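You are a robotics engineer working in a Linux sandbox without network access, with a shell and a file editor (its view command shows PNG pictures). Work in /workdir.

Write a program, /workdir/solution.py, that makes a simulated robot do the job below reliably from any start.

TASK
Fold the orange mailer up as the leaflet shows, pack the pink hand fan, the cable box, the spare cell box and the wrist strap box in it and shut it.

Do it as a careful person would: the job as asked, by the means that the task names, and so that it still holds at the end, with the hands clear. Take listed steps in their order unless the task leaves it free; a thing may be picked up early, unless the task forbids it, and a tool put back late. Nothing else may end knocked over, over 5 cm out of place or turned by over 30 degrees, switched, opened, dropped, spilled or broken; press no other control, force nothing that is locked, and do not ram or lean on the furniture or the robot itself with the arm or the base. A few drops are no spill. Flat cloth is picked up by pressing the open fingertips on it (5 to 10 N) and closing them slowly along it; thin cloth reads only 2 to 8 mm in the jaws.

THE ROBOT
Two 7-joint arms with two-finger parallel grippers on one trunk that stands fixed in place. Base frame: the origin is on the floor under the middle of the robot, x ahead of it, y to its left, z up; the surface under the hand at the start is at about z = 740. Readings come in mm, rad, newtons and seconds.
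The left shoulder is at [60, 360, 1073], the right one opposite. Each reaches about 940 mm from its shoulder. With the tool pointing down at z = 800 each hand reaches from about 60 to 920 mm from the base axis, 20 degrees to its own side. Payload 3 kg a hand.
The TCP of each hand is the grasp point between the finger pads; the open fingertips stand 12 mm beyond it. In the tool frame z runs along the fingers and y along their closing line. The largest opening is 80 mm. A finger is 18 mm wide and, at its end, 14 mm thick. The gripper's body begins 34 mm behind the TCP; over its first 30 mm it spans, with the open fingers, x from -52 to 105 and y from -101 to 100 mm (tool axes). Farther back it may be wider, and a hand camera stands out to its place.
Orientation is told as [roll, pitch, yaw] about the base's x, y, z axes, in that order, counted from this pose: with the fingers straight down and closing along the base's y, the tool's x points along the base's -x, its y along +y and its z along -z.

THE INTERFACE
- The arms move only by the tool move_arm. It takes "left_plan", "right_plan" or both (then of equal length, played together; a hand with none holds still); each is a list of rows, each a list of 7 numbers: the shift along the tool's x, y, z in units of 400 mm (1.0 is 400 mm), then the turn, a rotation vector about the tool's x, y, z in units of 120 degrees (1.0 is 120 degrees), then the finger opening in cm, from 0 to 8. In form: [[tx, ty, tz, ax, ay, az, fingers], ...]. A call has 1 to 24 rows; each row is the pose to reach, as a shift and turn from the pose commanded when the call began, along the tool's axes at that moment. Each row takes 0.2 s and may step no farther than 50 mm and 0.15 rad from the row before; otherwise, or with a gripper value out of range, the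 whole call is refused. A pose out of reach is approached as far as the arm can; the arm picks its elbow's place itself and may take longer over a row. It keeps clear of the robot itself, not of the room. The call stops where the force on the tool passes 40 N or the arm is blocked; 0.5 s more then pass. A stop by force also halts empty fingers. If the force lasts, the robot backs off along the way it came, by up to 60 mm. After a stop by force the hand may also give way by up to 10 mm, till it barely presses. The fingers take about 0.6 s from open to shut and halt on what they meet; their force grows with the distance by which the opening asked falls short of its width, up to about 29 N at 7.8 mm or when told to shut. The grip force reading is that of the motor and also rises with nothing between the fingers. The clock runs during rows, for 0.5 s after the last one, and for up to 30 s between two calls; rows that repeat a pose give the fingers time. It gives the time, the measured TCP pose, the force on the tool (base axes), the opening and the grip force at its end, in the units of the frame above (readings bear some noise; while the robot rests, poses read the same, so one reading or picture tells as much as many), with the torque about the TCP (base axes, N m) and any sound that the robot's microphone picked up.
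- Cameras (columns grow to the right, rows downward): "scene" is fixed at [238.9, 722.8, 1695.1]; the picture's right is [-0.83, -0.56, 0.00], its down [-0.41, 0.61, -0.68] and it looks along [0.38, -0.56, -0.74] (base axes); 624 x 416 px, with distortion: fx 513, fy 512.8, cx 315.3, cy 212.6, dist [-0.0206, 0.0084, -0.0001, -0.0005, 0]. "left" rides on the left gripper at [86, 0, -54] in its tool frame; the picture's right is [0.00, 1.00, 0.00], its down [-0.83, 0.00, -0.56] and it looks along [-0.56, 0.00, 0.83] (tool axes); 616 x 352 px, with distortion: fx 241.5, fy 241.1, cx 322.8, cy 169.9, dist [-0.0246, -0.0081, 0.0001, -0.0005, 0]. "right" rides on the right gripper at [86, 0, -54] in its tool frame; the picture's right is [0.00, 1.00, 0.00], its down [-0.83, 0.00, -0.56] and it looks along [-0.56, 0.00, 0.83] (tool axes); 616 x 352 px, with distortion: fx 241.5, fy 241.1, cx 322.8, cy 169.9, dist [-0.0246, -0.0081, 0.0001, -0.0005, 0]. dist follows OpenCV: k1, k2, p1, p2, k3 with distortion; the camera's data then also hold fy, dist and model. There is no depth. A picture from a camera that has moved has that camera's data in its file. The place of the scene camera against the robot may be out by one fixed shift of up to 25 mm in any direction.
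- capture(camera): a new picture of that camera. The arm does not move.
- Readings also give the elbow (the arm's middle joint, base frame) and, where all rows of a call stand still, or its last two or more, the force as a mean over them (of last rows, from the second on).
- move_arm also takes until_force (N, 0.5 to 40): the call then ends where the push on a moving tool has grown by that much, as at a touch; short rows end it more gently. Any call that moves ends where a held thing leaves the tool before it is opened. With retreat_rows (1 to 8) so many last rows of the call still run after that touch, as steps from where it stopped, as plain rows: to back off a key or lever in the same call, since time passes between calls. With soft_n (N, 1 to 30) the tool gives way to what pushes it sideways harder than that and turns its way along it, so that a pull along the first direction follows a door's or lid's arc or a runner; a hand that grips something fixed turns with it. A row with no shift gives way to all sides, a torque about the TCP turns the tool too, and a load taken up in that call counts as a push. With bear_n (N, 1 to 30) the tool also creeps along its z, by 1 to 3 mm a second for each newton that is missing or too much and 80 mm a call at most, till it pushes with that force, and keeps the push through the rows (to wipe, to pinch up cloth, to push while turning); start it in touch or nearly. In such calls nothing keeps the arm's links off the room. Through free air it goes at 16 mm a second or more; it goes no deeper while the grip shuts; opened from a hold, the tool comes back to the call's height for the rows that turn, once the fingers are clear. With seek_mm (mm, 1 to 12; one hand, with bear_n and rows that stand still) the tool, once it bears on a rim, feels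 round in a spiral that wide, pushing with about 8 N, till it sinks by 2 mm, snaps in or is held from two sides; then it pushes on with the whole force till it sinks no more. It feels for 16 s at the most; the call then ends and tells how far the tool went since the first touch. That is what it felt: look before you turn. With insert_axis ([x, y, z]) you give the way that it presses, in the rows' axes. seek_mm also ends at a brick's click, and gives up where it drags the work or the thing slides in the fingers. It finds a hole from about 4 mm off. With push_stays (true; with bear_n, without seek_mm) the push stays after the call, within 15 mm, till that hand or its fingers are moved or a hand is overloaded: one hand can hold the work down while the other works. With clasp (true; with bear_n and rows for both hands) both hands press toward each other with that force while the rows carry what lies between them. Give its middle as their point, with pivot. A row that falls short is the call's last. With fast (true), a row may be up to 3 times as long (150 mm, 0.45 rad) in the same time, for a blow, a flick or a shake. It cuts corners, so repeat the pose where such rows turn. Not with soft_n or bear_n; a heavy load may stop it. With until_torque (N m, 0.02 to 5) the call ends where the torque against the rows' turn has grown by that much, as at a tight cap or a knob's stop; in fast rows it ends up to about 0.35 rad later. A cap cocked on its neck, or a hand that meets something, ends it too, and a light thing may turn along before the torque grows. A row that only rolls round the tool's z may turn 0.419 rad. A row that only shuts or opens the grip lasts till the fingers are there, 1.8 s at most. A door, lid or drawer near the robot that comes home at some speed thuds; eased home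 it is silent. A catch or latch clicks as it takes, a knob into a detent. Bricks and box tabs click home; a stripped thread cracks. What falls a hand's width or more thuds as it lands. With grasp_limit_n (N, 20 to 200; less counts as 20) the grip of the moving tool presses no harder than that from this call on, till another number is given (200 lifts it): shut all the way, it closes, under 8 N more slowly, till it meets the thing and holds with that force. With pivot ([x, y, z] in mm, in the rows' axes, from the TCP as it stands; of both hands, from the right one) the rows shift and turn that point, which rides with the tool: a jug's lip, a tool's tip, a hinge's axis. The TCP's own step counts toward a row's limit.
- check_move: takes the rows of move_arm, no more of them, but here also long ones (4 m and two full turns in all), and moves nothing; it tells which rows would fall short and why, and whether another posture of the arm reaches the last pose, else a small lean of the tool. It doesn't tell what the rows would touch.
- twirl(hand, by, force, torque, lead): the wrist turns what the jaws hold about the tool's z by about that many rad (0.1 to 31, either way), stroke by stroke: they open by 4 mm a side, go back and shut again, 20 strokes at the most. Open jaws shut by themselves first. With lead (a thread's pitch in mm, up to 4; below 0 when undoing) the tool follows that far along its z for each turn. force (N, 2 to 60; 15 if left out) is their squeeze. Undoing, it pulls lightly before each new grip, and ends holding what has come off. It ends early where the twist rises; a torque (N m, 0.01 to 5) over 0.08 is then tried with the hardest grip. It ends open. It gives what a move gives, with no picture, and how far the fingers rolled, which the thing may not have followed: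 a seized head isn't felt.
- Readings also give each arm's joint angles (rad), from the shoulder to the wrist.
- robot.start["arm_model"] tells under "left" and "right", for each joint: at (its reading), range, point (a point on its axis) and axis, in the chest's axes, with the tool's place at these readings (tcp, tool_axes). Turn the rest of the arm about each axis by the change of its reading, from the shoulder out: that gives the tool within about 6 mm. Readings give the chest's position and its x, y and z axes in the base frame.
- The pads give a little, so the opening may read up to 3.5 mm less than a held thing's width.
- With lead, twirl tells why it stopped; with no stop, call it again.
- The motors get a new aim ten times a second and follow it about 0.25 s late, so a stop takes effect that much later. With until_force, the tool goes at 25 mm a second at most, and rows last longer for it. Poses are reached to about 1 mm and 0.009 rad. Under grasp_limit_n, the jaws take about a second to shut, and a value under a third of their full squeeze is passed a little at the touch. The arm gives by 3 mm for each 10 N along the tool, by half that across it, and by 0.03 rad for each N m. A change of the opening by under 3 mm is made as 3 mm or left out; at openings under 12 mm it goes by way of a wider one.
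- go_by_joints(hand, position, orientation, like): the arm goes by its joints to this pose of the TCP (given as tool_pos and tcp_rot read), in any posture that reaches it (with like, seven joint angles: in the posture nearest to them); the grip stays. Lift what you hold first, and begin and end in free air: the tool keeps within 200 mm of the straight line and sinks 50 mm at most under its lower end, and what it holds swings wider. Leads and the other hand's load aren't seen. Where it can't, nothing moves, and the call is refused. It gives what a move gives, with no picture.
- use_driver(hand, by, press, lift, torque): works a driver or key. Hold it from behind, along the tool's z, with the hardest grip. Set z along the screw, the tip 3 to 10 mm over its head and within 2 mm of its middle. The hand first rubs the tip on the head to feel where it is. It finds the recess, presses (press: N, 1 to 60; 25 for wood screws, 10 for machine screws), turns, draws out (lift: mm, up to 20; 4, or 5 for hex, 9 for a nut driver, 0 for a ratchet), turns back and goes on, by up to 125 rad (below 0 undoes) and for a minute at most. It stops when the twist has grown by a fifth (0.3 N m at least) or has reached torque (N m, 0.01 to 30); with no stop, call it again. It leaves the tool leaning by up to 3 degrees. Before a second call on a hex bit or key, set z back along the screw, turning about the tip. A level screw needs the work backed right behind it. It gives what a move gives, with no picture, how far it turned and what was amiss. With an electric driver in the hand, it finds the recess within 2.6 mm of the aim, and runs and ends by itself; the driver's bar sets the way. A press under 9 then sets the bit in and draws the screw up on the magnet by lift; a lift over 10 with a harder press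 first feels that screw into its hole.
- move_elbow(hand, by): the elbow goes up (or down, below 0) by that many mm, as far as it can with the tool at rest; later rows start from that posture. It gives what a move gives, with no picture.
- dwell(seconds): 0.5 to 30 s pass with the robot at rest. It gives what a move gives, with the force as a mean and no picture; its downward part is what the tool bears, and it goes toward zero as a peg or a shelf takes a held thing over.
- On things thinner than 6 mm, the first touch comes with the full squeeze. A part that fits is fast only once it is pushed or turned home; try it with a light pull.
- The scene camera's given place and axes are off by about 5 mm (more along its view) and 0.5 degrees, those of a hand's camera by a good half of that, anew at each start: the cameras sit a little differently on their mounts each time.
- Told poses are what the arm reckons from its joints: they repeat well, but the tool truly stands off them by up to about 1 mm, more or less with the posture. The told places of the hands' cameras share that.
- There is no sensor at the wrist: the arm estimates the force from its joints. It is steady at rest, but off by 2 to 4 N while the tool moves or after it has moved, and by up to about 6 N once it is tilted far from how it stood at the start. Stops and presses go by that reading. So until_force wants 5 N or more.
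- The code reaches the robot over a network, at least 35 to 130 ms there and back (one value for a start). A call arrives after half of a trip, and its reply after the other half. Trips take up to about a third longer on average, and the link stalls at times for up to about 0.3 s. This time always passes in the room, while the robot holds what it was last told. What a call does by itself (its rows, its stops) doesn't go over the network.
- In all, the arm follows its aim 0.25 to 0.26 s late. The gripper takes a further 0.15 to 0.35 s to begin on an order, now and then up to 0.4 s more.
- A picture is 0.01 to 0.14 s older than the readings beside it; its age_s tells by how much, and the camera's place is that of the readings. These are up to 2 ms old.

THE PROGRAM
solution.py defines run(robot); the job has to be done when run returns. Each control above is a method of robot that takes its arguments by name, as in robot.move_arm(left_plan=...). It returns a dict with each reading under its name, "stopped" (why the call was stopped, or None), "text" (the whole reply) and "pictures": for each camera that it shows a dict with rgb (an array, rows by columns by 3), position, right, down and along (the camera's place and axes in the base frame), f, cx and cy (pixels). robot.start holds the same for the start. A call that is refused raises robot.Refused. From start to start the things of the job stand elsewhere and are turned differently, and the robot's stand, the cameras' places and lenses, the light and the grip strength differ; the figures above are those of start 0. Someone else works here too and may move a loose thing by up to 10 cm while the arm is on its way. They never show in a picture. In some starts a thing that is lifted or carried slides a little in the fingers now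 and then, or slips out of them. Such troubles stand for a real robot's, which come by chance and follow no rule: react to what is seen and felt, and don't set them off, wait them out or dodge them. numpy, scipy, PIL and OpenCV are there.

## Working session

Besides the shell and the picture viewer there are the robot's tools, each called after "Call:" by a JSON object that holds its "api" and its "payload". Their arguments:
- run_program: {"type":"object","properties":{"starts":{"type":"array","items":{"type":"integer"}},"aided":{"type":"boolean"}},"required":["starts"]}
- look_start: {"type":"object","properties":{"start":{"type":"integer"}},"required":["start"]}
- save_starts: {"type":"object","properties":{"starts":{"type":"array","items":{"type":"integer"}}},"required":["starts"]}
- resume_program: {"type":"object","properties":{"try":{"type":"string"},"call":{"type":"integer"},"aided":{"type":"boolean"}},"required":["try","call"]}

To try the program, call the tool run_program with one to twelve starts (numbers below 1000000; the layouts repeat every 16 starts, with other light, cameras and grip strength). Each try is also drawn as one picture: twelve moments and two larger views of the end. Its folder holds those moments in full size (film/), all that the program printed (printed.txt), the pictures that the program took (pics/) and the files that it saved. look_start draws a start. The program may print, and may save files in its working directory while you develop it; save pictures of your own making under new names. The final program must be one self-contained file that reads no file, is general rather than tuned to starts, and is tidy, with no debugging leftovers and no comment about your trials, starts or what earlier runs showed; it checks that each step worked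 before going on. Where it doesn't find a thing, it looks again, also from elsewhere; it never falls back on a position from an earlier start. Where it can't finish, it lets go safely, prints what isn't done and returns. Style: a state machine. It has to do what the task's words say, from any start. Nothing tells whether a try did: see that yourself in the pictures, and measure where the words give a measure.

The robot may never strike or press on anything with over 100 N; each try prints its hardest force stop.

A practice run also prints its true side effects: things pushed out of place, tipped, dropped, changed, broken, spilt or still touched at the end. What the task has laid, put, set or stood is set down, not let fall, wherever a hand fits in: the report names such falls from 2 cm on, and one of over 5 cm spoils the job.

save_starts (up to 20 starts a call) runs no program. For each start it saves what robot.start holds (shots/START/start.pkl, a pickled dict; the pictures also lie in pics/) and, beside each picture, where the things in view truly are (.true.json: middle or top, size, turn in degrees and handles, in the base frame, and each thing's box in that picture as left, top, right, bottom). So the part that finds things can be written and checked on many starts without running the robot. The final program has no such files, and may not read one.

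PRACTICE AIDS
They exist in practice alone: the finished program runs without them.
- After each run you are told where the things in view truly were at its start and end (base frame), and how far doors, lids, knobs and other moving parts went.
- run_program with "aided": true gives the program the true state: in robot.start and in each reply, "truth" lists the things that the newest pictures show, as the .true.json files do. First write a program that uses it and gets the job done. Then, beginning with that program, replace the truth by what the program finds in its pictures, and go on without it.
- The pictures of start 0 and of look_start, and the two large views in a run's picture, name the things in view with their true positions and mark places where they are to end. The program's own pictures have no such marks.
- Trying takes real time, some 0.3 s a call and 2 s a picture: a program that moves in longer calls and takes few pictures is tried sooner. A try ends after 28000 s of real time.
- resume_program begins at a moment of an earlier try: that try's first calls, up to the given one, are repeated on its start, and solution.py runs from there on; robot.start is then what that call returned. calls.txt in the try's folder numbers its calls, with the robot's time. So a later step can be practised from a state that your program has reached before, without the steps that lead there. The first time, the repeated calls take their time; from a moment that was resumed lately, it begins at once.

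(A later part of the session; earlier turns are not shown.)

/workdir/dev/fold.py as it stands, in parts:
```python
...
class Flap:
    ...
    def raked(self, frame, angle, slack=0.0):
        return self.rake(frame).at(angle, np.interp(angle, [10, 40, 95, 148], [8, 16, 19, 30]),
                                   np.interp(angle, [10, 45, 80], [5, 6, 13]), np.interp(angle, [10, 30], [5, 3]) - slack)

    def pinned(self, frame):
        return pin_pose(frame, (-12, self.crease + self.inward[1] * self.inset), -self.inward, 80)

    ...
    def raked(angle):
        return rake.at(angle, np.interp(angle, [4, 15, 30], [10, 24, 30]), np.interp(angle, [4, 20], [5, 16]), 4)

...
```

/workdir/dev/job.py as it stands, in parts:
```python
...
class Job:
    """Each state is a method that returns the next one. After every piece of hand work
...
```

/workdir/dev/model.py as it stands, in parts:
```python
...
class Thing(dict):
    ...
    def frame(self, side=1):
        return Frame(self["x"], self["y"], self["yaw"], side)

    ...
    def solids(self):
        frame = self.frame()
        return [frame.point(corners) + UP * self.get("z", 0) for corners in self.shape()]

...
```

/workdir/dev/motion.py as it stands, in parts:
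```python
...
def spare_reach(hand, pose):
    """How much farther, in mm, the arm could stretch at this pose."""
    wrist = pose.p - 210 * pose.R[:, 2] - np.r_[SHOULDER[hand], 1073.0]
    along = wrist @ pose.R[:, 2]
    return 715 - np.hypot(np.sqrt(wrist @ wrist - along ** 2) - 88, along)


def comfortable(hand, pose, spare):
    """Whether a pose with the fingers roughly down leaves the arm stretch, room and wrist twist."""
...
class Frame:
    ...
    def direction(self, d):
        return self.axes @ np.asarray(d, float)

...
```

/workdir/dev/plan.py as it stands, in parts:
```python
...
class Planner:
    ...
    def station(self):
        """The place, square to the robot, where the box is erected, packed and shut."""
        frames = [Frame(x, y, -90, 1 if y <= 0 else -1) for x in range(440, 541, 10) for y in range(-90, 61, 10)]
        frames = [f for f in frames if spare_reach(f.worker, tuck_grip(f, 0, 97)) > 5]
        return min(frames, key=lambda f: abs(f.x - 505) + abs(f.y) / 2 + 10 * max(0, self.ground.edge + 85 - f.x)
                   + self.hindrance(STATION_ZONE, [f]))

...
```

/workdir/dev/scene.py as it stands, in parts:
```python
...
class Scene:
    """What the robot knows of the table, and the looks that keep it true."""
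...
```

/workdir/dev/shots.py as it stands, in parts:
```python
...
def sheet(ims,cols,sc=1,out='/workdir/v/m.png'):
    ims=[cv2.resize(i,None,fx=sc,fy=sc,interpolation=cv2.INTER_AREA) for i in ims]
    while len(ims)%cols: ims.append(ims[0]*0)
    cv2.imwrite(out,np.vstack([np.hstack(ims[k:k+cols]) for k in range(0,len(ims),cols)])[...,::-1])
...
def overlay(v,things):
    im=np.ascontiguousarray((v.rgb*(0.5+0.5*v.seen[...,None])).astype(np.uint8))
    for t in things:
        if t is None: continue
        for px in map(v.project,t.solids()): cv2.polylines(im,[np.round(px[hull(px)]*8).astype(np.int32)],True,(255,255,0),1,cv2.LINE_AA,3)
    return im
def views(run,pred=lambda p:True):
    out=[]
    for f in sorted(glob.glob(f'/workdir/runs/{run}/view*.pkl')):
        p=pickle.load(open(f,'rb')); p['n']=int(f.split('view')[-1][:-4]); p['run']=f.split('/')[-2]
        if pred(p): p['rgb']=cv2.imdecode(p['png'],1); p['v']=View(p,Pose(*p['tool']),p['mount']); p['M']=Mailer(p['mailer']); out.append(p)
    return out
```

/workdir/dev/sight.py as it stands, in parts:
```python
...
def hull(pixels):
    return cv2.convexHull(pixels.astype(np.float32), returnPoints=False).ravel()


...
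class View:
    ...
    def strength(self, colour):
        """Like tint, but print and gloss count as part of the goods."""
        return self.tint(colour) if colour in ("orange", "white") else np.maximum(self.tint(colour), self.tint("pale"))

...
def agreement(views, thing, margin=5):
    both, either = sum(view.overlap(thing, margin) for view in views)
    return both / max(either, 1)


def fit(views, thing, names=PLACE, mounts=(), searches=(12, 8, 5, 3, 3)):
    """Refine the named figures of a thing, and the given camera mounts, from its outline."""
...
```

Call:
{"api": "run_program", "payload": {"starts": [27,28,29,30,31,36], "aided": true}}

```text
start 27: the program ran to its end; ended at 639 s after 339 calls; force stops 0; side effects: none; picture: runs/064_start27/film.png
truly, at the start (base frame, mm): orange mailer middle [523.0, -93.0, 741.0], turned -105.0 degrees; pink hand fan middle [519.0, 312.0, 765.0], turned 13.0 degrees; orange mailer inside top [527.0, -94.0, 743.0], turned -105.0 degrees; cable box middle [595.0, -372.0, 750.0], turned -109.0 degrees; spare cell box middle [446.0, -511.0, 752.0], turned -49.0 degrees; wrist strap box middle [572.0, -454.0, 749.0], turned 133.0 degrees; orange mailer left outer wall middle [564.0, 52.0, 741.0], turned to 0.0 degrees (shut 90.0, open 0.0); orange mailer left wall top middle [574.0, 92.0, 741.0], turned to 0.0 degrees (shut 90.0, open 0.0); orange mailer left inner wall middle [585.0, 131.0, 741.0], turned to 0.0 degrees (shut 90.0, open 0.0); orange mailer left front ear middle [460.0, 71.0, 741.0], turned to -0.0 degrees (shut 90.0, open 0.0); orange mailer left back ear middle [662.0, 15.0, 741.0], turned to 0.0 degrees (shut 90.0, open 0.0); orange mailer front wall middle [421.0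, -65.0, 741.0], turned to 0.0 degrees (shut 90.0, open 0.0); orange mailer back wall middle [626.0, -121.0, 741.0], turned to -0.0 degrees (shut 90.0, open 0.0); orange mailer right inner wall middle [461.0, -317.0, 741.0], turned to 0.0 degrees (shut 90.0, open 0.0); orange mailer right wall top middle [472.0, -278.0, 741.0], turned to 0.0 degrees (shut 90.0, open 0.0); orange mailer left lid wing middle [763.0, -24.0, 741.0], turned to 0.0 degrees (shut 90.0, open 0.0)
truly, at the end (base frame, mm): orange mailer middle [502.0, -13.0, 741.0], turned -91.0 degrees; pink hand fan middle [519.0, 455.0, 765.0], turned 13.0 degrees; orange mailer inside top [506.0, -13.0, 743.0], turned -91.0 degrees; cable box middle [482.0, 1.0, 753.0], turned 178.0 degrees; spare cell box middle [486.0, 51.0, 755.0], turned -1.0 degrees; wrist strap box middle [474.0, -62.0, 752.0], turned 179.0 degrees; orange mailer right lid wing middle [571.0, -145.0, 885.0], turned to 0.1 degrees (shut 90.0, open 0.0); orange mailer left lid wing middle [576.0, 116.0, 885.0], turned to 1.1 degrees (shut 90.0, open 0.0); orange mailer left wall top middle [504.0, 97.0, 816.0], turned to 91.2 degrees (shut 90.0, open 0.0); orange mailer right wall top middle [500.0, -123.0, 817.0], turned to 90.3 degrees (shut 90.0, open 0.0); orange mailer tuck flap middle [573.0, -14.0, 985.0], turned to 3.6 degrees (shut 90.0, open 0.0); orange mailer left outer wall middle [504.0, 101.0, 779.0], turned to 89.6 degrees (shut 90.0, open 0.0); orange mailer right outer wall middle [500.0, -126.0, 779.0], turned to 89.6 degrees (shut 90.0, open 0.0); orange mailer left inner wall middle [504.0, 93.0, 779.0], turned to 88.3 degrees (shut 90.0, open 0.0); orange mailer right inner wall middle [500.0, -119.0, 779.0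], turned to 89.1 degrees (shut 90.0, open 0.0); orange mailer lid middle [573.0, -14.0, 884.0], turned to 0.3 degrees (shut 90.0, open 0.0)
truly, parts that move: orange mailer left outer wall turns from 90 (shut) to 0 (open) degrees: 0 at the start, 0 to 90.3 on the way, 89.6 at the end; orange mailer left wall top turns from 90 (shut) to 0 (open) degrees: 0 at the start, 0 to 99.3 on the way, 91.2 at the end; orange mailer left inner wall turns from 90 (shut) to 0 (open) degrees: 0 at the start, 0 to 103.2 on the way, 88.3 at the end; orange mailer left front ear turns from 90 (shut) to 0 (open) degrees: -0 at the start, -21.3 to 139.6 on the way, 89.6 at the end; orange mailer left back ear turns from 90 (shut) to 0 (open) degrees: 0 at the start, -26.2 to 135 on the way, 89.6 at the end; orange mailer front wall turns from 90 (shut) to 0 (open) degrees: 0 at the start, 0 to 144.3 on the way, 89.2 at the end; orange mailer back wall turns from 90 (shut) to 0 (open) degrees: -0 at the start, -0 to 147 on the way, 88.8 at the end; orange mailer right inner wall turns from 90 (shut) to 0 (open) degrees: 0 at the start, 0 to 110.2 on the way, 89.1 at the end
Not done: the hand fan is not packed, the mailer is not shut

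start 28: the program ran to its end; ended at 954 s after 457 calls; force stops 0; side effects: none; picture: runs/064_start28/film.png
truly, at the start (base frame, mm): orange mailer middle [598.0, 13.0, 741.0], turned -32.0 degrees; pink hand fan middle [634.0, 424.0, 765.0], turned 5.0 degrees; orange mailer inside top [600.0, 17.0, 743.0], turned -32.0 degrees; cable box middle [476.0, -212.0, 750.0], turned 137.0 degrees; spare cell box middle [567.0, -235.0, 752.0], turned 168.0 degrees; wrist strap box middle [692.0, -299.0, 749.0], turned -134.0 degrees; orange mailer left back ear middle [533.0, 177.0, 741.0], turned to 0.0 degrees (shut 90.0, open 0.0); orange mailer left lid wing middle [598.0, 263.0, 741.0], turned to 0.0 degrees (shut 90.0, open 0.0); orange mailer left outer wall middle [469.0, 93.0, 741.0], turned to -0.0 degrees (shut 90.0, open 0.0); orange mailer left wall top middle [434.0, 114.0, 741.0], turned to 0.0 degrees (shut 90.0, open 0.0); orange mailer back wall middle [654.0, 104.0, 741.0], turned to -0.0 degrees (shut 90.0, open 0.0); orange mailer left inner wall middle [400.0, 135.0, 741.0], turned to 0.0 degrees (shut 90.0, open 0.0); orange mailer lid middle [709.0, 193.0, 741.0], turned to 0.0 degrees (shut 90.0, open 0.0); orange mailer tuck flap middle [762.0, 279.0, 741.0], turned to -0.0 degrees (shut 90.0, open 0.0); orange mailer left front ear middle [422.0, -2.0, 741.0], turned to -0.0 degrees (shut 90.0, open 0.0); orange mailer front wall middle [542.0, -77.0, 741.0], turned to 0.0 degrees (shut 90.0, open 0.0)
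truly, at the end (base frame, mm): orange mailer left wall top middle [505.0, 120.0, 816.0], turned to 90.9 degrees (shut 90.0, open 0.0); orange mailer right wall top middle [499.0, -100.0, 816.0], turned to 93.2 degrees (shut 90.0, open 0.0); orange mailer left outer wall middle [505.0, 124.0, 779.0], turned to 89.6 degrees (shut 90.0, open 0.0); orange mailer right outer wall middle [499.0, -103.0, 779.0], turned to 89.7 degrees (shut 90.0, open 0.0); orange mailer left lid wing middle [506.0, 112.0, 786.0], turned to 89.2 degrees (shut 90.0, open 0.0); orange mailer left inner wall middle [505.0, 116.0, 779.0], turned to 88.6 degrees (shut 90.0, open 0.0); orange mailer right inner wall middle [499.0, -96.0, 779.0], turned to 86.2 degrees (shut 90.0, open 0.0); orange mailer lid middle [503.0, 10.0, 814.0], turned to 91.5 degrees (shut 90.0, open 0.0); orange mailer front wall middle [433.0, 12.0, 779.0], turned to 89.4 degrees (shut 90.0, open 0.0); orange bush middle [570.0, 676.0, 748.0], turned -91.0 degrees
truly, parts that move: orange mailer left back ear turns from 90 (shut) to 0 (open) degrees: 0 at the start, -24.6 to 136 on the way, 89.6 at the end; orange mailer left lid wing turns from 90 (shut) to 0 (open) degrees: 0 at the start, 0 to 143.6 on the way, 89.2 at the end; orange mailer left outer wall turns from 90 (shut) to 0 (open) degrees: -0 at the start, -0 to 90.3 on the way, 89.6 at the end; orange mailer left wall top turns from 90 (shut) to 0 (open) degrees: 0 at the start, 0 to 99.5 on the way, 90.9 at the end; orange mailer back wall turns from 90 (shut) to 0 (open) degrees: -0 at the start, -0 to 146.4 on the way, 90.5 at the end; orange mailer left inner wall turns from 90 (shut) to 0 (open) degrees: 0 at the start, 0 to 104.1 on the way, 88.6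 at the end; orange mailer lid turns from 90 (shut) to 0 (open) degrees: 0 at the start, -2.6 to 91.5 on the way, 91.5 at the end; orange mailer tuck flap turns from 90 (shut) to 0 (open) degrees: -0 at the start, -44.4 to 121.5 on the way, 88.1 at the end

start 29: the program ran to its end; ended at 887 s after 443 calls; force stops 1, the hardest at 40 N; side effects: none; picture: runs/064_start29/film.png
truly, at the start (base frame, mm): orange mailer middle [695.0, -172.0, 741.0], turned 66.0 degrees; pink hand fan middle [522.0, 263.0, 765.0], turned -37.0 degrees; orange mailer inside top [692.0, -170.0, 743.0], turned 66.0 degrees; cable box middle [438.0, -464.0, 750.0], turned -165.0 degrees; spare cell box middle [740.0, -499.0, 752.0], turned -100.0 degrees; wrist strap box middle [646.0, -516.0, 749.0], turned 93.0 degrees; orange mailer left inner wall middle [602.0, -385.0, 741.0], turned to 0.0 degrees (shut 90.0, open 0.0); orange mailer left wall top middle [618.0, -348.0, 741.0], turned to 0.0 degrees (shut 90.0, open 0.0); orange mailer right back ear middle [656.0, 0.0, 741.0], turned to 0.0 degrees (shut 90.0, open 0.0); orange mailer right lid wing middle [553.0, 33.0, 741.0], turned to 0.0 degrees (shut 90.0, open 0.0); orange mailer left back ear middle [542.0, -259.0, 741.0], turned to 0.0 degrees (shut 90.0, open 0.0); orange mailer left outer wall middle [635.0, -310.0, 741.0], turned to 0.0 degrees (shut 90.0, open 0.0); orange mailer back wall middle [598.0, -129.0, 741.0], turned to -0.0 degrees (shut 90.0, open 0.0); orange mailer right outer wall middle [756.0, -34.0, 741.0], turned to 0.0 degrees (shut 90.0, open 0.0); orange mailer lid middle [502.0, -87.0, 741.0], turned to 0.0 degrees (shut 90.0, open 0.0); orange mailer right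 wall top middle [772.0, 4.0, 741.0], turned to 0.0 degrees (shut 90.0, open 0.0)
truly, at the end (base frame, mm): orange mailer right wall top middle [505.0, -106.0, 816.0], turned to 93.1 degrees (shut 90.0, open 0.0); orange mailer left wall top middle [500.0, 114.0, 816.0], turned to 93.1 degrees (shut 90.0, open 0.0); orange mailer right outer wall middle [505.0, -109.0, 779.0], turned to 89.7 degrees (shut 90.0, open 0.0); orange mailer left outer wall middle [500.0, 118.0, 779.0], turned to 89.7 degrees (shut 90.0, open 0.0); orange mailer right lid wing middle [506.0, -98.0, 786.0], turned to 89.2 degrees (shut 90.0, open 0.0); orange mailer right inner wall middle [505.0, -102.0, 779.0], turned to 86.4 degrees (shut 90.0, open 0.0); orange mailer left inner wall middle [500.0, 110.0, 779.0], turned to 86.3 degrees (shut 90.0, open 0.0); orange mailer lid middle [503.0, 4.0, 814.0], turned to 91.1 degrees (shut 90.0, open 0.0); blue cell middle [663.0, 576.0, 776.0], turned -93.0 degrees; orange mailer front wall middle [433.0, 2.0, 779.0], turned to 89.3 degrees (shut 90.0, open 0.0); mailer leaflet middle [917.0, 332.0, 873.0], turned -88.0 degrees
truly, parts that move: orange mailer left inner wall turns from 90 (shut) to 0 (open) degrees: 0 at the start, 0 to 110 on the way, 86.3 at the end; orange mailer left wall top turns from 90 (shut) to 0 (open) degrees: 0 at the start, -0.1 to 99.5 on the way, 93.1 at the end; orange mailer right back ear turns from 90 (shut) to 0 (open) degrees: 0 at the start, -22.6 to 138.9 on the way, 89.6 at the end; orange mailer right lid wing turns from 90 (shut) to 0 (open) degrees: 0 at the start, -0.9 to 153.4 on the way, 89.2 at the end; orange mailer left back ear turns from 90 (shut) to 0 (open) degrees: 0 at the start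, -22.6 to 136.5 on the way, 89.6 at the end; orange mailer left outer wall turns from 90 (shut) to 0 (open) degrees: 0 at the start, 0 to 90.3 on the way, 89.7 at the end; orange mailer back wall turns from 90 (shut) to 0 (open) degrees: -0 at the start, -0 to 145.7 on the way, 90.8 at the end; orange mailer right outer wall turns from 90 (shut) to 0 (open) degrees: 0 at the start, 0 to 90.3 on the way, 89.7 at the end
FAIL raise_flap(front) stopped in row 7 (left hand): the force on the tool passed its limit a

start 30: the program ran to its end; ended at 56 s after 44 calls; force stops 0; side effects: none; picture: runs/064_start30/film.png
truly, at the start (base frame, mm): orange mailer middle [415.0, -29.0, 741.0], turned -78.0 degrees; pink hand fan middle [422.0, 288.0, 765.0], turned -11.0 degrees; orange mailer inside top [418.0, -28.0, 743.0], turned -78.0 degrees; cable box middle [707.0, -285.0, 750.0], turned -163.0 degrees; spare cell box middle [678.0, -427.0, 752.0], turned -146.0 degrees; wrist strap box middle [438.0, -384.0, 749.0], turned 53.0 degrees; orange mailer back wall middle [519.0, -6.0, 741.0], turned to -0.0 degrees (shut 90.0, open 0.0); orange mailer right inner wall middle [464.0, -256.0, 741.0], turned to 0.0 degrees (shut 90.0, open 0.0); orange mailer left back ear middle [487.0, 132.0, 741.0], turned to 0.0 degrees (shut 90.0, open 0.0); orange mailer right wall top middle [456.0, -216.0, 741.0], turned to 0.0 degrees (shut 90.0, open 0.0); orange mailer left outer wall middle [382.0, 119.0, 741.0], turned to 0.0 degrees (shut 90.0, open 0.0); orange mailer right outer wall middle [447.0, -176.0, 741.0], turned to -0.0 degrees (shut 90.0, open 0.0); orange mailer right front ear middle [342.0, -189.0, 741.0], turned to -0.0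 degrees (shut 90.0, open 0.0); orange mailer lid middle [621.0, 16.0, 741.0], turned to -0.0 degrees (shut 90.0, open 0.0); orange mailer left lid wing middle [594.0, 144.0, 741.0], turned to 0.0 degrees (shut 90.0, open 0.0); orange mailer left wall top middle [374.0, 159.0, 741.0], turned to 0.0 degrees (shut 90.0, open 0.0)
truly, at the end (base frame, mm): orange mailer middle [415.0, -29.0, 741.0], turned -78.0 degrees; pink hand fan middle [422.0, 288.0, 765.0], turned -11.0 degrees; orange mailer inside top [418.0, -28.0, 743.0], turned -78.0 degrees; cable box middle [707.0, -285.0, 750.0], turned -163.0 degrees; spare cell box middle [678.0, -427.0, 752.0], turned -146.0 degrees; wrist strap box middle [438.0, -384.0, 749.0], turned 53.0 degrees; orange mailer right inner wall middle [464.0, -256.0, 741.0], turned to 0.0 degrees (shut 90.0, open 0.0); orange mailer right wall top middle [456.0, -216.0, 741.0], turned to 0.0 degrees (shut 90.0, open 0.0); orange mailer left back ear middle [487.0, 132.0, 741.0], turned to 0.0 degrees (shut 90.0, open 0.0); orange mailer left inner wall middle [365.0, 198.0, 741.0], turned to 0.0 degrees (shut 90.0, open 0.0); orange mailer right outer wall middle [447.0, -176.0, 741.0], turned to -0.0 degrees (shut 90.0, open 0.0); orange mailer left wall top middle [374.0, 159.0, 741.0], turned to 0.0 degrees (shut 90.0, open 0.0); orange mailer left lid wing middle [594.0, 144.0, 741.0], turned to 0.0 degrees (shut 90.0, open 0.0); orange mailer left outer wall middle [382.0, 119.0, 741.0], turned to 0.0 degrees (shut 90.0, open 0.0); orange mailer right back ear middle [548.0, -144.0, 741.0], turned to 0.0 degrees (shut 90.0, open 0.0); orange mailer right front ear middle [342.0, -189.0, 741.0], turned to -0.0 degrees (shut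 90.0, open 0.0)
truly, parts that move: orange mailer back wall turns from 90 (shut) to 0 (open) degrees: -0 at the start, -0 to -0 on the way, -0 at the end; orange mailer right inner wall turns from 90 (shut) to 0 (open) degrees: 0 at the start, 0 to 0 on the way, 0 at the end; orange mailer left back ear turns from 90 (shut) to 0 (open) degrees: 0 at the start, 0 to 0 on the way, 0 at the end; orange mailer right wall top turns from 90 (shut) to 0 (open) degrees: 0 at the start, 0 to 0 on the way, 0 at the end; orange mailer left outer wall turns from 90 (shut) to 0 (open) degrees: 0 at the start, 0 to 0 on the way, 0 at the end; orange mailer right outer wall turns from 90 (shut) to 0 (open) degrees: -0 at the start, -0 to -0 on the way, -0 at the end; orange mailer right front ear turns from 90 (shut) to 0 (open) degrees: -0 at the start, -0 to -0 on the way, -0 at the end; orange mailer lid turns from 90 (shut) to 0 (open) degrees: -0 at the start, -0 to -0 on the way, -0 at the end
FAIL choose the mailer can't be brought into reach
FAIL choose the mailer can't be brought into reach
FAIL choose the mailer can't be brought into reach
FAIL choose the mailer can't be brought into reach
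FAIL choose the mailer can't be brought into reach

start 31: the program ran to its end; ended at 57 s after 44 calls; force stops 0; side effects: none; picture: runs/064_start31/film.png
truly, at the start (base frame, mm): orange mailer middle [503.0, -149.0, 741.0], turned -69.0 degrees; pink hand fan middle [370.0, 307.0, 765.0], turned 25.0 degrees; orange mailer inside top [507.0, -148.0, 743.0], turned -69.0 degrees; cable box middle [518.0, -533.0, 750.0], turned 19.0 degrees; spare cell box middle [410.0, -436.0, 752.0], turned -143.0 degrees; wrist strap box middle [590.0, -476.0, 749.0], turned -78.0 degrees; orange mailer right front ear middle [454.0, -318.0, 741.0], turned to -0.0 degrees (shut 90.0, open 0.0); orange mailer right inner wall middle [585.0, -367.0, 741.0], turned to 0.0 degrees (shut 90.0, open 0.0); orange mailer left front ear middle [355.0, -54.0, 741.0], turned to -0.0 degrees (shut 90.0, open 0.0); head barrel middle [461.0, -801.0, 762.0], turned -86.0 degrees; orange mailer left outer wall middle [451.0, -8.0, 741.0], turned to 0.0 degrees (shut 90.0, open 0.0); orange mailer right wall top middle [571.0, -329.0, 741.0], turned to 0.0 degrees (shut 90.0, open 0.0); orange mailer left wall top middle [436.0, 30.0, 741.0], turned to 0.0 degrees (shut 90.0, open 0.0); orange mailer left inner wall middle [422.0, 68.0, 741.0], turned to 0.0 degrees (shut 90.0, open 0.0); orange mailer front wall middle [404.0, -186.0, 741.0], turned to 0.0 degrees (shut 90.0, open 0.0); orange mailer right outer wall middle [556.0, -291.0, 741.0], turned to 0.0 degrees (shut 90.0, open 0.0)
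truly, at the end (base frame, mm): orange mailer middle [503.0, -149.0, 741.0], turned -69.0 degrees; pink hand fan middle [370.0, 307.0, 765.0], turned 25.0 degrees; orange mailer inside top [507.0, -148.0, 743.0], turned -69.0 degrees; cable box middle [518.0, -533.0, 750.0], turned 19.0 degrees; spare cell box middle [410.0, -436.0, 752.0], turned -143.0 degrees; wrist strap box middle [590.0, -476.0, 749.0], turned -78.0 degrees; orange mailer right inner wall middle [585.0, -367.0, 741.0], turned to 0.0 degrees (shut 90.0, open 0.0); orange mailer right wall top middle [571.0, -329.0, 741.0], turned to 0.0 degrees (shut 90.0, open 0.0); orange mailer right front ear middle [454.0, -318.0, 741.0], turned to -0.0 degrees (shut 90.0, open 0.0); orange mailer right outer wall middle [556.0, -291.0, 741.0], turned to 0.0 degrees (shut 90.0, open 0.0); orange mailer left inner wall middle [422.0, 68.0, 741.0], turned to 0.0 degrees (shut 90.0, open 0.0); orange mailer left back ear middle [553.0, 20.0, 741.0], turned to 0.0 degrees (shut 90.0, open 0.0); orange mailer left wall top middle [436.0, 30.0, 741.0], turned to 0.0 degrees (shut 90.0, open 0.0); mailer leaflet middle [754.0, 359.0, 873.0], turned -89.0 degrees; orange mailer left lid wing middle [657.0, 47.0, 741.0], turned to 0.0 degrees (shut 90.0, open 0.0); orange mailer right back ear middle [652.0, -245.0, 741.0], turned to 0.0 degrees (shut 90.0, open 0.0)
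truly, parts that move: orange mailer right front ear turns from 90 (shut) to 0 (open) degrees: -0 at the start, -0 to -0 on the way, -0 at the end; orange mailer right inner wall turns from 90 (shut) to 0 (open) degrees: 0 at the start, 0 to 0 on the way, 0 at the end; orange mailer left front ear turns from 90 (shut) to 0 (open) degrees: -0 at the start, -0 to -0 on the way, -0 at the end; orange mailer left outer wall turns from 90 (shut) to 0 (open) degrees: 0 at the start, 0 to 0 on the way, 0 at the end; orange mailer right wall top turns from 90 (shut) to 0 (open) degrees: 0 at the start, 0 to 0 on the way, 0 at the end; orange mailer left wall top turns from 90 (shut) to 0 (open) degrees: 0 at the start, 0 to 0 on the way, 0 at the end; orange mailer left inner wall turns from 90 (shut) to 0 (open) degrees: 0 at the start, 0 to 0 on the way, 0 at the end; orange mailer front wall turns from 90 (shut) to 0 (open) degrees: 0 at the start, 0 to 0 on the way, 0 at the end
FAIL choose the mailer can't be brought into reach
FAIL choose the mailer can't be brought into reach
FAIL choose the mailer can't be brought into reach
FAIL choose the mailer can't be brought into reach
FAIL choose the mailer can't be brought into reach

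start 36: the program ran to its end; ended at 234 s after 142 calls; force stops 1, the hardest at 40 N; side effects: none; picture: runs/064_start36/film.png
truly, at the start (base frame, mm): orange mailer middle [568.0, -195.0, 741.0], turned 26.0 degrees; pink hand fan middle [511.0, 243.0, 765.0], turned -5.0 degrees; orange mailer inside top [566.0, -192.0, 743.0], turned 26.0 degrees; cable box middle [355.0, -462.0, 750.0], turned -136.0 degrees; spare cell box middle [483.0, -420.0, 752.0], turned 161.0 degrees; wrist strap box middle [550.0, -507.0, 749.0], turned -84.0 degrees; orange mailer left front ear middle [486.0, -351.0, 741.0], turned to -0.0 degrees (shut 90.0, open 0.0); orange mailer left lid wing middle [358.0, -61.0, 741.0], turned to 0.0 degrees (shut 90.0, open 0.0); orange mailer lid middle [476.0, -5.0, 741.0], turned to 0.0 degrees (shut 90.0, open 0.0); orange mailer left back ear middle [395.0, -162.0, 741.0], turned to 0.0 degrees (shut 90.0, open 0.0); orange mailer back wall middle [521.0, -99.0, 741.0], turned to -0.0 degrees (shut 90.0, open 0.0); orange mailer left inner wall middle [359.0, -296.0, 741.0], turned to 0.0 degrees (shut 90.0, open 0.0); orange mailer tuck flap middle [432.0, 86.0, 741.0], turned to -0.0 degrees (shut 90.0, open 0.0); orange mailer left wall top middle [395.0, -279.0, 741.0], turned to 0.0 degrees (shut 90.0, open 0.0); orange mailer left outer wall middle [432.0, -261.0, 741.0], turned to 0.0 degrees (shut 90.0, open 0.0); head barrel middle [461.0, -801.0, 762.0], turned -86.0 degrees
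truly, at the end (base frame, mm): orange mailer middle [440.0, -73.0, 742.0], turned -90.0 degrees; pink hand fan middle [511.0, 371.0, 765.0], turned -5.0 degrees; orange mailer inside top [444.0, -73.0, 743.0], turned -90.0 degrees; cable box middle [355.0, -462.0, 750.0], turned -136.0 degrees; spare cell box middle [451.0, -532.0, 752.0], turned 161.0 degrees; wrist strap box middle [550.0, -507.0, 749.0], turned -84.0 degrees; orange mailer left wall top middle [439.0, 118.0, 742.0], turned to -0.0 degrees (shut 90.0, open 0.0); orange mailer left outer wall middle [439.0, 78.0, 742.0], turned to 0.0 degrees (shut 90.0, open 0.0); orange mailer left inner wall middle [439.0, 159.0, 742.0], turned to 0.0 degrees (shut 90.0, open 0.0); orange mailer left front ear middle [361.0, 67.0, 777.0], turned to -8.7 degrees (shut 90.0, open 0.0); orange mailer left back ear middle [545.0, 69.0, 742.0], turned to 0.2 degrees (shut 90.0, open 0.0); orange mailer front wall middle [367.0, -74.0, 779.0], turned to 83.1 degrees (shut 90.0, open 0.0); orange mailer back wall middle [547.0, -73.0, 742.0], turned to -0.0 degrees (shut 90.0, open 0.0); orange mailer left lid wing middle [652.0, 58.0, 742.0], turned to 0.2 degrees (shut 90.0, open 0.0); orange mailer right inner wall middle [442.0, -306.0, 742.0], turned to 0.0 degrees (shut 90.0, open 0.0); orange mailer lid middle [652.0, -72.0, 742.0], turned to 0.2 degrees (shut 90.0, open 0.0)
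truly, parts that move: orange mailer left front ear turns from 90 (shut) to 0 (open) degrees: -0 at the start, -21 to -0 on the way, -8.7 at the end; orange mailer left lid wing turns from 90 (shut) to 0 (open) degrees: 0 at the start, 0 to 0.2 on the way, 0.2 at the end; orange mailer lid turns from 90 (shut) to 0 (open) degrees: 0 at the start, 0 to 0.4 on the way, 0.2 at the end; orange mailer left back ear turns from 90 (shut) to 0 (open) degrees: 0 at the start, 0 to 0.2 on the way, 0.2 at the end; orange mailer back wall turns from 90 (shut) to 0 (open) degrees: -0 at the start, -0 to -0 on the way, -0 at the end; orange mailer left inner wall turns from 90 (shut) to 0 (open) degrees: 0 at the start, 0 to 0 on the way, 0 at the end; orange mailer tuck flap turns from 90 (shut) to 0 (open) degrees: -0 at the start, -0 to 122.7 on the way, 68.9 at the end; orange mailer left wall top turns from 90 (shut) to 0 (open) degrees: 0 at the start, 0 to 0 on the way, -0 at the end
FAIL raise_flap(front) stopped in row 2 (left hand): the force on the tool passed its limit a
FAIL raise_back(1) the mailer has been moved
FAIL raise_back(1) the mailer has been moved
FAIL raise_back(1) the mailer has been moved
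FAIL raise_back(1) the mailer has been moved
```

```bash
cd /workdir; cat > dev/s <<'E'
#!/bin/bash
# state summary of the runs of the last call (or of run prefix $1); only notable looks are shown
cd /workdir; n=${1:-$(ls runs|tail -1|cut -c1-3)}; for d in runs/${n}*; do echo "== $d"; python - $d <<'P'
import sys,re
o=''
for l in open(sys.argv[1]+'/log.txt'):
    if l.startswith('## '): o+=' | '+re.sub(r' t=\d+','',l[3:].strip()).replace('raise_flap','flap').replace('move_mailer','mv').replace('turn_','').replace('lock_side','lock').replace('hand fan','fan').replace('spare cell box','cell').replace('cable box','cable').replace('wrist strap box','strap').replace('clear_away','park')[:95]
    elif l.startswith('  seen'):
        e=re.search(r'err (\S+)',l)
        if e and max(abs(float(v)) for v in e.group(1).split(','))>2.2: o+=' ERR'+e.group(1)
        for k,a,b in re.findall(r'(\w+)=(-?\d+)/(-?\d+)',l):
            if abs(int(a)-int(b))>10 or k in('Rw','Lw') and int(b)<85 or k=='lid' and int(a)>20: o+=f' {k}={a}/{b}'
        e=re.search(r'agree (\S+)',l)
        if e and float(e.group(1))<0.93: o+=' A'+e.group(1)
print(o)
P
done
E
dev/s 064_start2; dev/s 064_start36
```

```text
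== runs/064_start27
 | 0 survey | 12 flap(front) | 29 mv(front) | 40 flap(tuck) | 58 park(cable) | 75 mv(front) | 86 park(fan) | 103 raise_back(1) | 126 ears(1) | 150 ears(-1) | 174 lock(1) | 218 lock(-1) | 261 pack(cell) | 285 pack(cable) | 310 pack(strap) | 334 give_up | end 339
== runs/064_start28
 | 0 survey | 12 flap(front) | 30 park(fan) | 47 flap(tuck) | 66 park(cell) | 83 park(cable) | 100 mv(front) | 112 raise_back(-1) | 135 ears(1) | 159 ears(-1) | 184 lock(1) | 229 lock(-1) | 272 pack(fan) | 297 stow_fan(fan) | 308 pack(cell) | 332 pack(cable) | 356 pack(strap) | 380 wing(1) | 393 wing(-1) | 406 shut(-1) | 435 shut(-1) | end 457
== runs/064_start29
 | 0 survey | 12 flap(tuck) | 29 mv(tuck) | 41 flap(front) | FAIL flap(front): stopped in row 7 (left hand): the force on the tool passed its limit at 40 N  | 54 recover | 62 flap(front) | 80 park(fan) | 97 mv(front) | 109 raise_back(1) | 132 ears(1) | 157 ears(-1) | 182 lock(1) | 222 lock(-1) | 269 pack(fan) | 294 stow_fan(fan) | 305 pack(cell) | 329 pack(cable) | 353 pack(strap) | 388 wing(1) Rw=84/83 | 401 wing(-1) | 414 shut(1) | end 443
== runs/064_start36
 | 0 survey | 12 park(cell) | 29 flap(front) | FAIL flap(front): stopped in row 2 (left hand): the force on the tool passed its limit at 40 N  | 37 recover | 45 flap(front) | 64 park(fan) | 81 flap(tuck) | 98 mv(tuck) | 110 raise_back(1) | FAIL raise_back(1): the mailer has been moved | 112 recover | 120 raise_back(1) | FAIL raise_back(1): the mailer has been moved | 122 recover | 130 raise_back(1) | FAIL raise_back(1): the mailer has been moved | 132 recover | 140 raise_back(1) | FAIL raise_back(1): the mailer has been moved
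```

View /workdir/runs/064_start28/film.png

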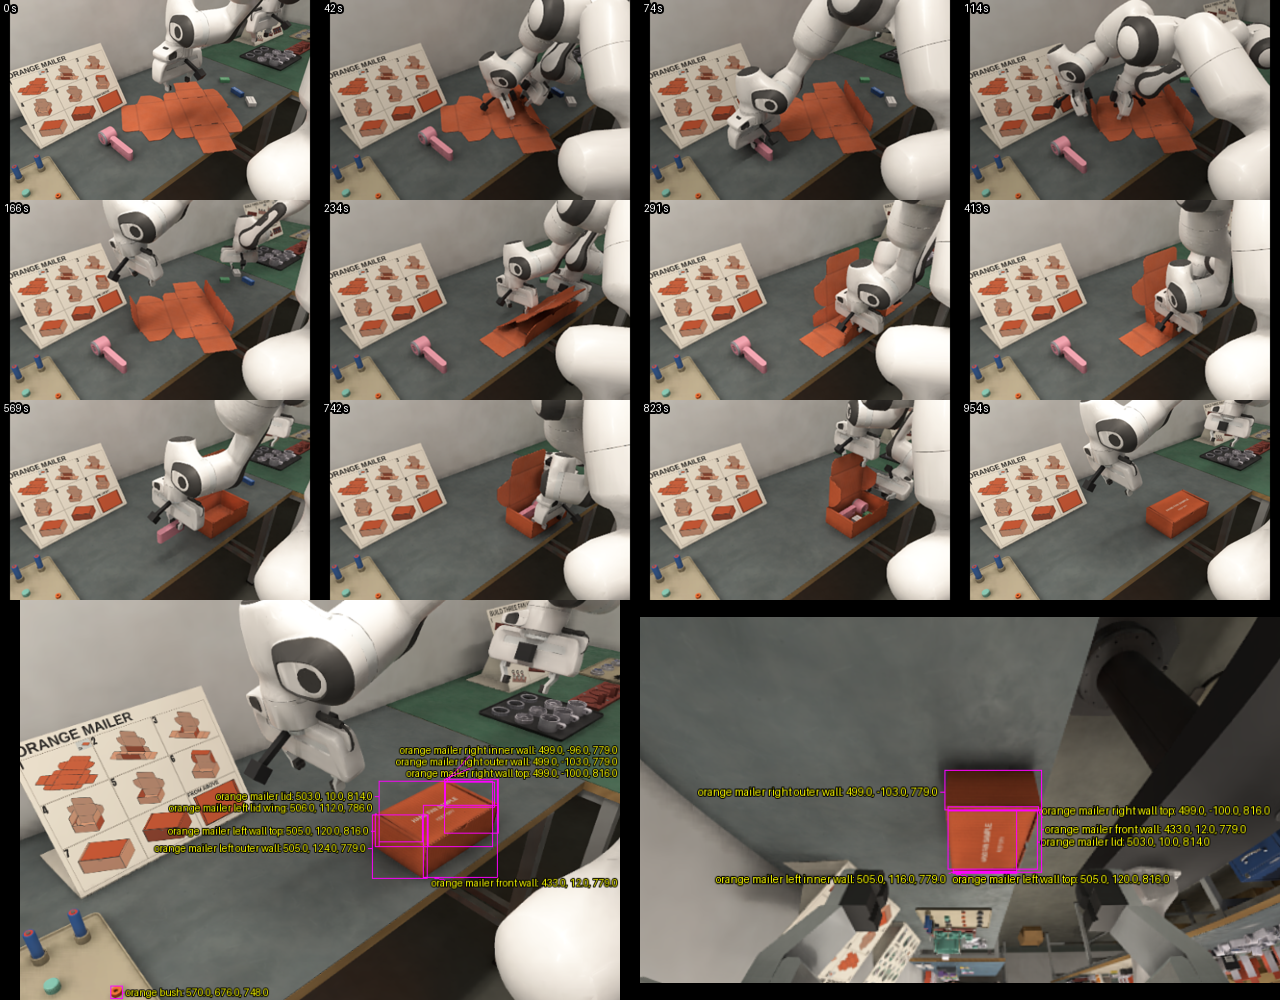

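```bash
cd /workdir; sed -n '/## 406 shut/,$p' runs/064_start28/log.txt | cut -c1-150; sed -n '/## 353 pack/,/## 388/p' runs/064_start29/log.txt | cut -c1-110 | head -18; tail -2 runs/064_start29/log.txt; grep -B4 'FAIL raise_flap' runs/064_start{29,36}/log.txt -h | cut -c1-130
```

```text
## 406 shut(-1) t=804
407  r[279.1,0.9,182.7]F[0,1,1]g80 
408  r[179.9,-3.6,129.8]F[-1,2,2]g80 
410  r[120.2,-4.2,102.0]F[0,3,2]g80 
411  r[119.6,-4.3,95.9]F[0,2,2]g80 
412  r[121.4,-5.2,88.8]F[-1,1,25]g80 
413  l[22.1,64.3,317.3]F[0,-2,0]g80 
414  l[23.2,67.8,249.7]F[-1,0,-2]g80 
415  l[24.0,67.8,250.2]F[-1,0,-1]g6 lid=-0
416  l[24.4,30.2,205.9]F[-1,3,1]g5 lid=2 tuck=95
417  l[24.4,30.9,206.3]F[0,4,1]g5 r[123.2,-5.4,87.3]F[4,2,22]g80 
418  l[23.8,36.0,231.7]F[2,2,2]g4 tuck=52
419  l[23.8,35.7,231.9]F[2,2,1]g30 lid=1 tuck=46
420  l[23.9,34.2,307.4]F[0,1,0]g30 
421  l[23.4,107.7,207.4]F[0,1,-1]g0 
422  l[23.3,-9.7,139.0]F[2,-1,2]g0 B=91 Rin=86 Rtop=94 Rw=89 lid=58
423  l[23.0,-9.5,138.8]F[0,-2,1]g78 tuck=45
424  l[23.3,-45.5,155.4]F[-2,-2,2]g75 Lw=88 lid=53
425  l[23.6,-38.5,134.4]F[0,-2,3]g48 lid=55 tuck=112
426  l[23.4,-46.3,114.8]F[3,-1,3]g48 lid=64
427  l[23.0,-58.1,128.1]F[0,1,0]g74 tuck=104
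428  l[23.0,-64.6,92.3]F[1,1,1]g70 lid=88 tuck=92
429  l[23.4,-64.4,86.4]F[-2,-3,9]g70 lid=91 tuck=89
430  l[23.5,-64.3,86.3]F[-2,-3,9]g70 r[122.8,-5.6,87.3]F[3,2,22]g80 
431  l[22.8,-64.5,113.0]F[-1,-1,1]g70 
432  l[23.1,-64.6,192.2]F[0,0,0]g70 r[299.1,-18.8,212.4]F[-1,1,-1]g80 
433  l[-304.9,11.0,270.9]F[1,-1,0]g80 r[301.6,31.8,271.8]F[0,0,1]g80 
  seen 503,10,-92 err 0.7,-0.0,-0.0 lid=86/nan tuck=78/nan Rw=91/89 Lw=92/89
## 435 shut(-1) t=890
436  r[279.7,1.5,182.3]F[-1,0,0]g80 
437  r[180.6,-4.0,130.4]F[1,1,2]g80 
439  r[120.5,-4.6,101.2]F[-1,2,1]g80 
440  r[120.3,-4.5,95.8]F[-1,2,2]g80 
441  r[120.4,-5.2,88.7]F[-2,2,25]g80 
442  l[24.2,-21.9,109.8]F[1,-3,-1]g0 
443  l[23.7,-10.0,138.2]F[-1,-4,-2]g0 
444  l[23.9,-10.5,138.3]F[-1,-2,-1]g78 
445  l[23.5,-44.8,154.3]F[-1,-2,-1]g75 
446  l[23.3,-37.1,133.2]F[0,2,1]g46 
447  l[23.8,-45.1,113.2]F[-1,2,0]g46 
448  l[23.5,-58.0,126.8]F[0,0,0]g74 
449  l[23.6,-65.1,90.3]F[0,0,0]g70 
450  l[24.2,-64.4,86.3]F[-3,-5,11]g69 
451  l[24.3,-64.4,86.3]F[-3,-4,11]g69 r[120.4,-5.5,88.7]F[-1,2,25]g80 
452  l[23.7,-64.9,112.0]F[-1,-1,-1]g70 
453  l[23.6,-64.6,191.6]F[0,-1,1]g70 r[300.3,-19.0,211.8]F[-1,1,-1]g80 
454  l[-304.8,10.5,270.6]F[0,-1,-1]g80 r[302.5,31.4,271.6]F[-1,0,0]g80  rJ3=-1.21
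  seen 503,11,-92 err 1.1,0.9,-0.1 lid=86/nan tuck=72/nan Rw=91/89 Lw=88/89
457  r[302.6,31.0,271.7]F[-1,1,0]g80 
## end 457
## 353 pack(wrist strap box) t=673
354  r[512.6,130.0,200.0]F[0,-1,0]g46 
355  r[512.5,129.3,110.3]F[1,0,1]g46 
356  r[512.8,129.3,110.3]F[1,0,0]g46 
358  r[512.8,129.2,110.2]F[1,0,0]g46 
359  r[522.5,136.0,110.3]F[0,1,0]g62 
361  r[523.8,135.9,55.5]F[1,0,-1]g62 
363  r[523.5,136.8,109.7]F[0,0,-1]g62 
364  r[611.4,135.6,109.7]F[0,-1,0]g62 
366  r[611.4,135.6,109.8]F[0,-1,0]g62 
367  r[488.2,213.6,110.2]F[1,0,0]g62 
369  r[489.5,212.8,55.9]F[1,0,0]g62 
371  r[488.0,213.2,52.0]F[1,0,0]g62 
372  r[488.9,212.8,20.1]F[0,0,1]g62 
373  r[488.5,212.5,20.1]F[0,0,0]g33 
374  r[328.3,47.7,128.0]F[0,1,0]g33 
375  r[43.2,-28.6,123.3]F[1,0,0]g33 
377  r[43.1,-28.3,52.3]F[1,-1,1]g33 
  seen 503,5,-88 err 0.4,1.2,0.5 lid=87/nan tuck=78/nan Rw=90/89 Lw=87/89
## end 443
51  r[12.4,-153.4,12.4]F[-2,-11,6]g50 M[602,-139,741]1t0 
52  r[12.4,-153.1,12.4]F[0,-11,2]g50 
53  r[12.3,-153.0,12.4]F[1,-13,2]g50 
54  r[11.2,-156.4,15.8]F[0,-1,0]g50 M[601,-136,741]1t0  !stopped in row 7 (left hand): the force on the tool passed its limit at 4
## FAIL raise_flap(front): stopped in row 7 (left hand): the force on the tool passed its limit at 40 N (the readings are from aft
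--
34  r[11.5,-162.1,18.1]F[0,-1,1]g50 
35  r[11.9,-162.2,12.4]F[-1,-4,5]g50 
36  r[11.4,-153.5,12.8]F[-1,-5,0]g50 
37  r[11.8,-153.8,13.0]F[0,-1,-1]g50 M[567,-194,741]26t0  !stopped in row 2 (left hand): the force on the tool passed its limit at
## FAIL raise_flap(front): stopped in row 2 (left hand): the force on the tool passed its limit at 40 N (the readings are from aft
```

```bash
cd /workdir/dev; cat > t9.py <<'E'
from shots import *
ims=[]
for run,n in (('064_start36',112),('064_start29',362)):
    p=views(run,lambda p:p['n']==n)[0]; v=p['v']
    f=fit([v],p['M']) if n==112 else None
    if f: print(agreement([v],p['M'],30),f.frame().origin-p['M'].frame().origin)
    ims.append(overlay(v,[p['M']])); ims.append(cv2.cvtColor((v.strength('orange' if f else 'green')*255).astype(np.uint8),cv2.COLOR_GRAY2RGB))
sheet(ims,2)
import glob
from collections import defaultdict
D=defaultdict(list)
for run in glob.glob('/workdir/runs/06[24]_*'):
    for p in views(run.split('/')[-1],lambda p:p['tag']=='confirm'):
        f=fit([p['v']],p['M']); D[p['state'].split('(')[0]].append(f"{agreement([p['v']],p['M'],30):.2f}/{np.linalg.norm(f.frame().origin-p['M'].frame().origin):.0f}")
for k,v in D.items(): print(k,*sorted(v))
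E
python t9.py
```

```text
0.9701447230244159 [-8.20830576  4.39145046  0.        ]
raise_flap 0.87/1 0.90/2 0.92/2 0.92/3 0.92/4 0.93/1 0.94/1 0.95/1 0.95/1 0.95/1 0.95/2 0.95/3 0.96/1 0.96/2 0.96/2 0.96/4 0.97/1 0.97/1 0.97/2 0.98/0
move_mailer 0.95/5 0.95/5 0.95/6 0.96/3 0.96/4 0.97/2 0.98/1 0.98/1 0.98/1 0.98/2 0.98/2 0.98/2 0.99/1 1.00/2
raise_back 0.95/6 0.96/3 0.96/4 0.97/10 0.97/2 0.97/2 0.97/4 0.97/5 0.97/9 0.97/9 0.97/9
turn_ears 0.93/0 0.93/1 0.94/0 0.94/1 0.94/1 0.94/2 0.95/0 0.95/0 0.95/1 0.95/1 0.95/1 0.95/1 0.95/1 0.95/1 0.95/1 0.96/0 0.97/1
lock_side 0.97/0 0.97/1 0.97/1 0.97/1 0.97/1 0.97/1 0.98/0 0.98/0 0.98/0 0.98/1 0.98/1 0.98/1 0.98/2 0.98/2
turn_wing 0.74/1 0.75/1 0.77/1 0.77/1
shut 0.87/1 0.89/1 0.97/1
```

View /workdir/v/m.png

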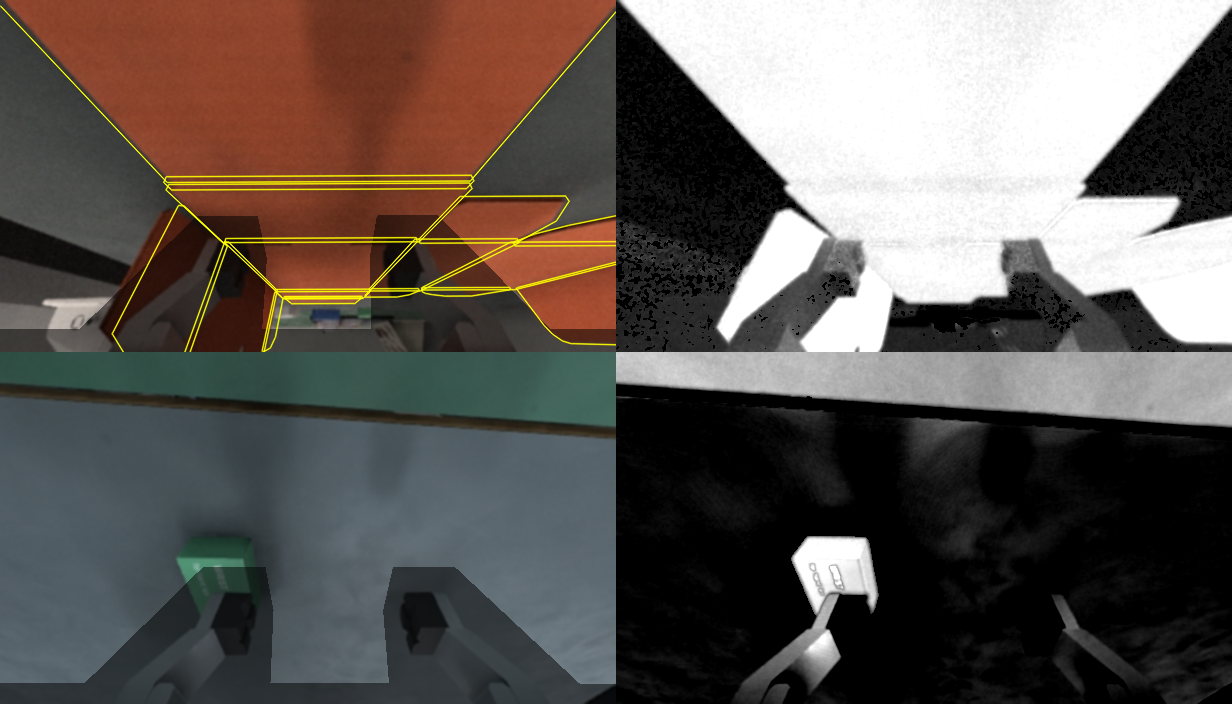

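```bash
cd /workdir/dev; cat > st.py <<'E'
from shots import *
from job import *
class FA: pass
def job_at(run,n=None):
    f=sorted(glob.glob(f'/workdir/runs/{run}/state*.pkl'))[0] if n is None else f'/workdir/runs/{run}/state{n:03d}.pkl'
    d=pickle.load(open(f,'rb')); j=Job.__new__(Job); j.scene=Scene(FA()); vars(j.scene).update(d['scene']); vars(j).update(d['job']); j.tries=Counter(); return j
def px(P): return np.round(np.c_[(700-P[:,1])/3.5,(1100-P[:,0])/3.5]).astype(np.int32)
def poly(im,t,c):
    for S in t.solids(): q=px(S); cv2.polylines(im,[q[hull(q)]],True,c,1)
def plot(sc):
    im=np.zeros((270,400,3),np.uint8); q=px(sc.ground.obstacles); q=q[(q>=0).all(1)&(q[:,0]<400)&(q[:,1]<270)]; im[q[:,1],q[:,0]]=255; im[int((1100-sc.ground.edge)/3.5),max(0,int((700-sc.ground.span[1])/3.5)):int((700-sc.ground.span[0])/3.5)]=128
    poly(im,sc.mailer,(120,60,0))
    for g in sc.goods.values(): poly(im,g,(255,0,255))
    return im
E
cat > t9.py <<'E'
from st import *
ims=[plot(job_at('064_start27',261).scene)]
for run in ('064_start30','064_start31'):
    j=job_at(run); sc=j.scene; ims.append(plot(sc)); print(run,sc.ground.edge,j.station.x,j.station.y)
    for flap in FLAPS:
        for side in SIDES:
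            fr=sc.mailer.frame(side); pin=flap.pinned(fr)
            def d(h,p):
                w=(p.p-210*p.R[:,2])[:2]-SHOULDER[h]; return f"[{int(comfortable(h,p,12))} r{np.linalg.norm(w):.0f} x{w[0]:.0f} s{spare_reach(h,p):.0f}]"
            print(flap.name,side,'cross %.2f'%(side*fr.direction(flap.inward)[1]),[d(fr.worker,flap.raked(fr,a)) for a in (10,30,flap.overbend)],d(fr.helper,pin))
sheet(ims,3)
E
python t9.py
```

```text
064_start30 300.0 460 -30
front 1 cross 0.21 ['[1 r336 x183 s442]', '[0 r327 x170 s455]', '[1 r369 x227 s395]'] [1 r589 x474 s202]
front -1 cross -0.21 ['[0 r451 x178 s336]', '[0 r449 x165 s344]', '[1 r462 x221 s323]'] [1 r592 x479 s199]
tuck 1 cross -0.21 ['[0 r832 x728 s-36]', '[0 r845 x742 s-47]', '[0 r801 x697 s-7]'] [1 r580 x461 s201]
tuck -1 cross 0.21 ['[1 r781 x723 s15]', '[0 r792 x737 s5]', '[1 r755 x692 s41]'] [1 r579 x466 s197]
064_start31 245.0 450 -70
front 1 cross 0.35 ['[1 r313 x282 s460]', '[0 r300 x269 s476]', '[1 r358 x324 s395]'] [1 r719 x558 s74]
front -1 cross -0.35 ['[1 r624 x273 s169]', '[1 r622 x261 s174]', '[1 r629 x315 s162]'] [1 r616 x566 s174]
tuck 1 cross -0.35 ['[0 r871 x805 s-74]', '[0 r885 x818 s-87]', '[0 r839 x775 s-45]'] [1 r712 x545 s75]
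tuck -1 cross 0.35 ['[0 r876 x796 s-80]', '[0 r886 x810 s-88]', '[0 r854 x766 s-57]'] [1 r603 x553 s173]
```

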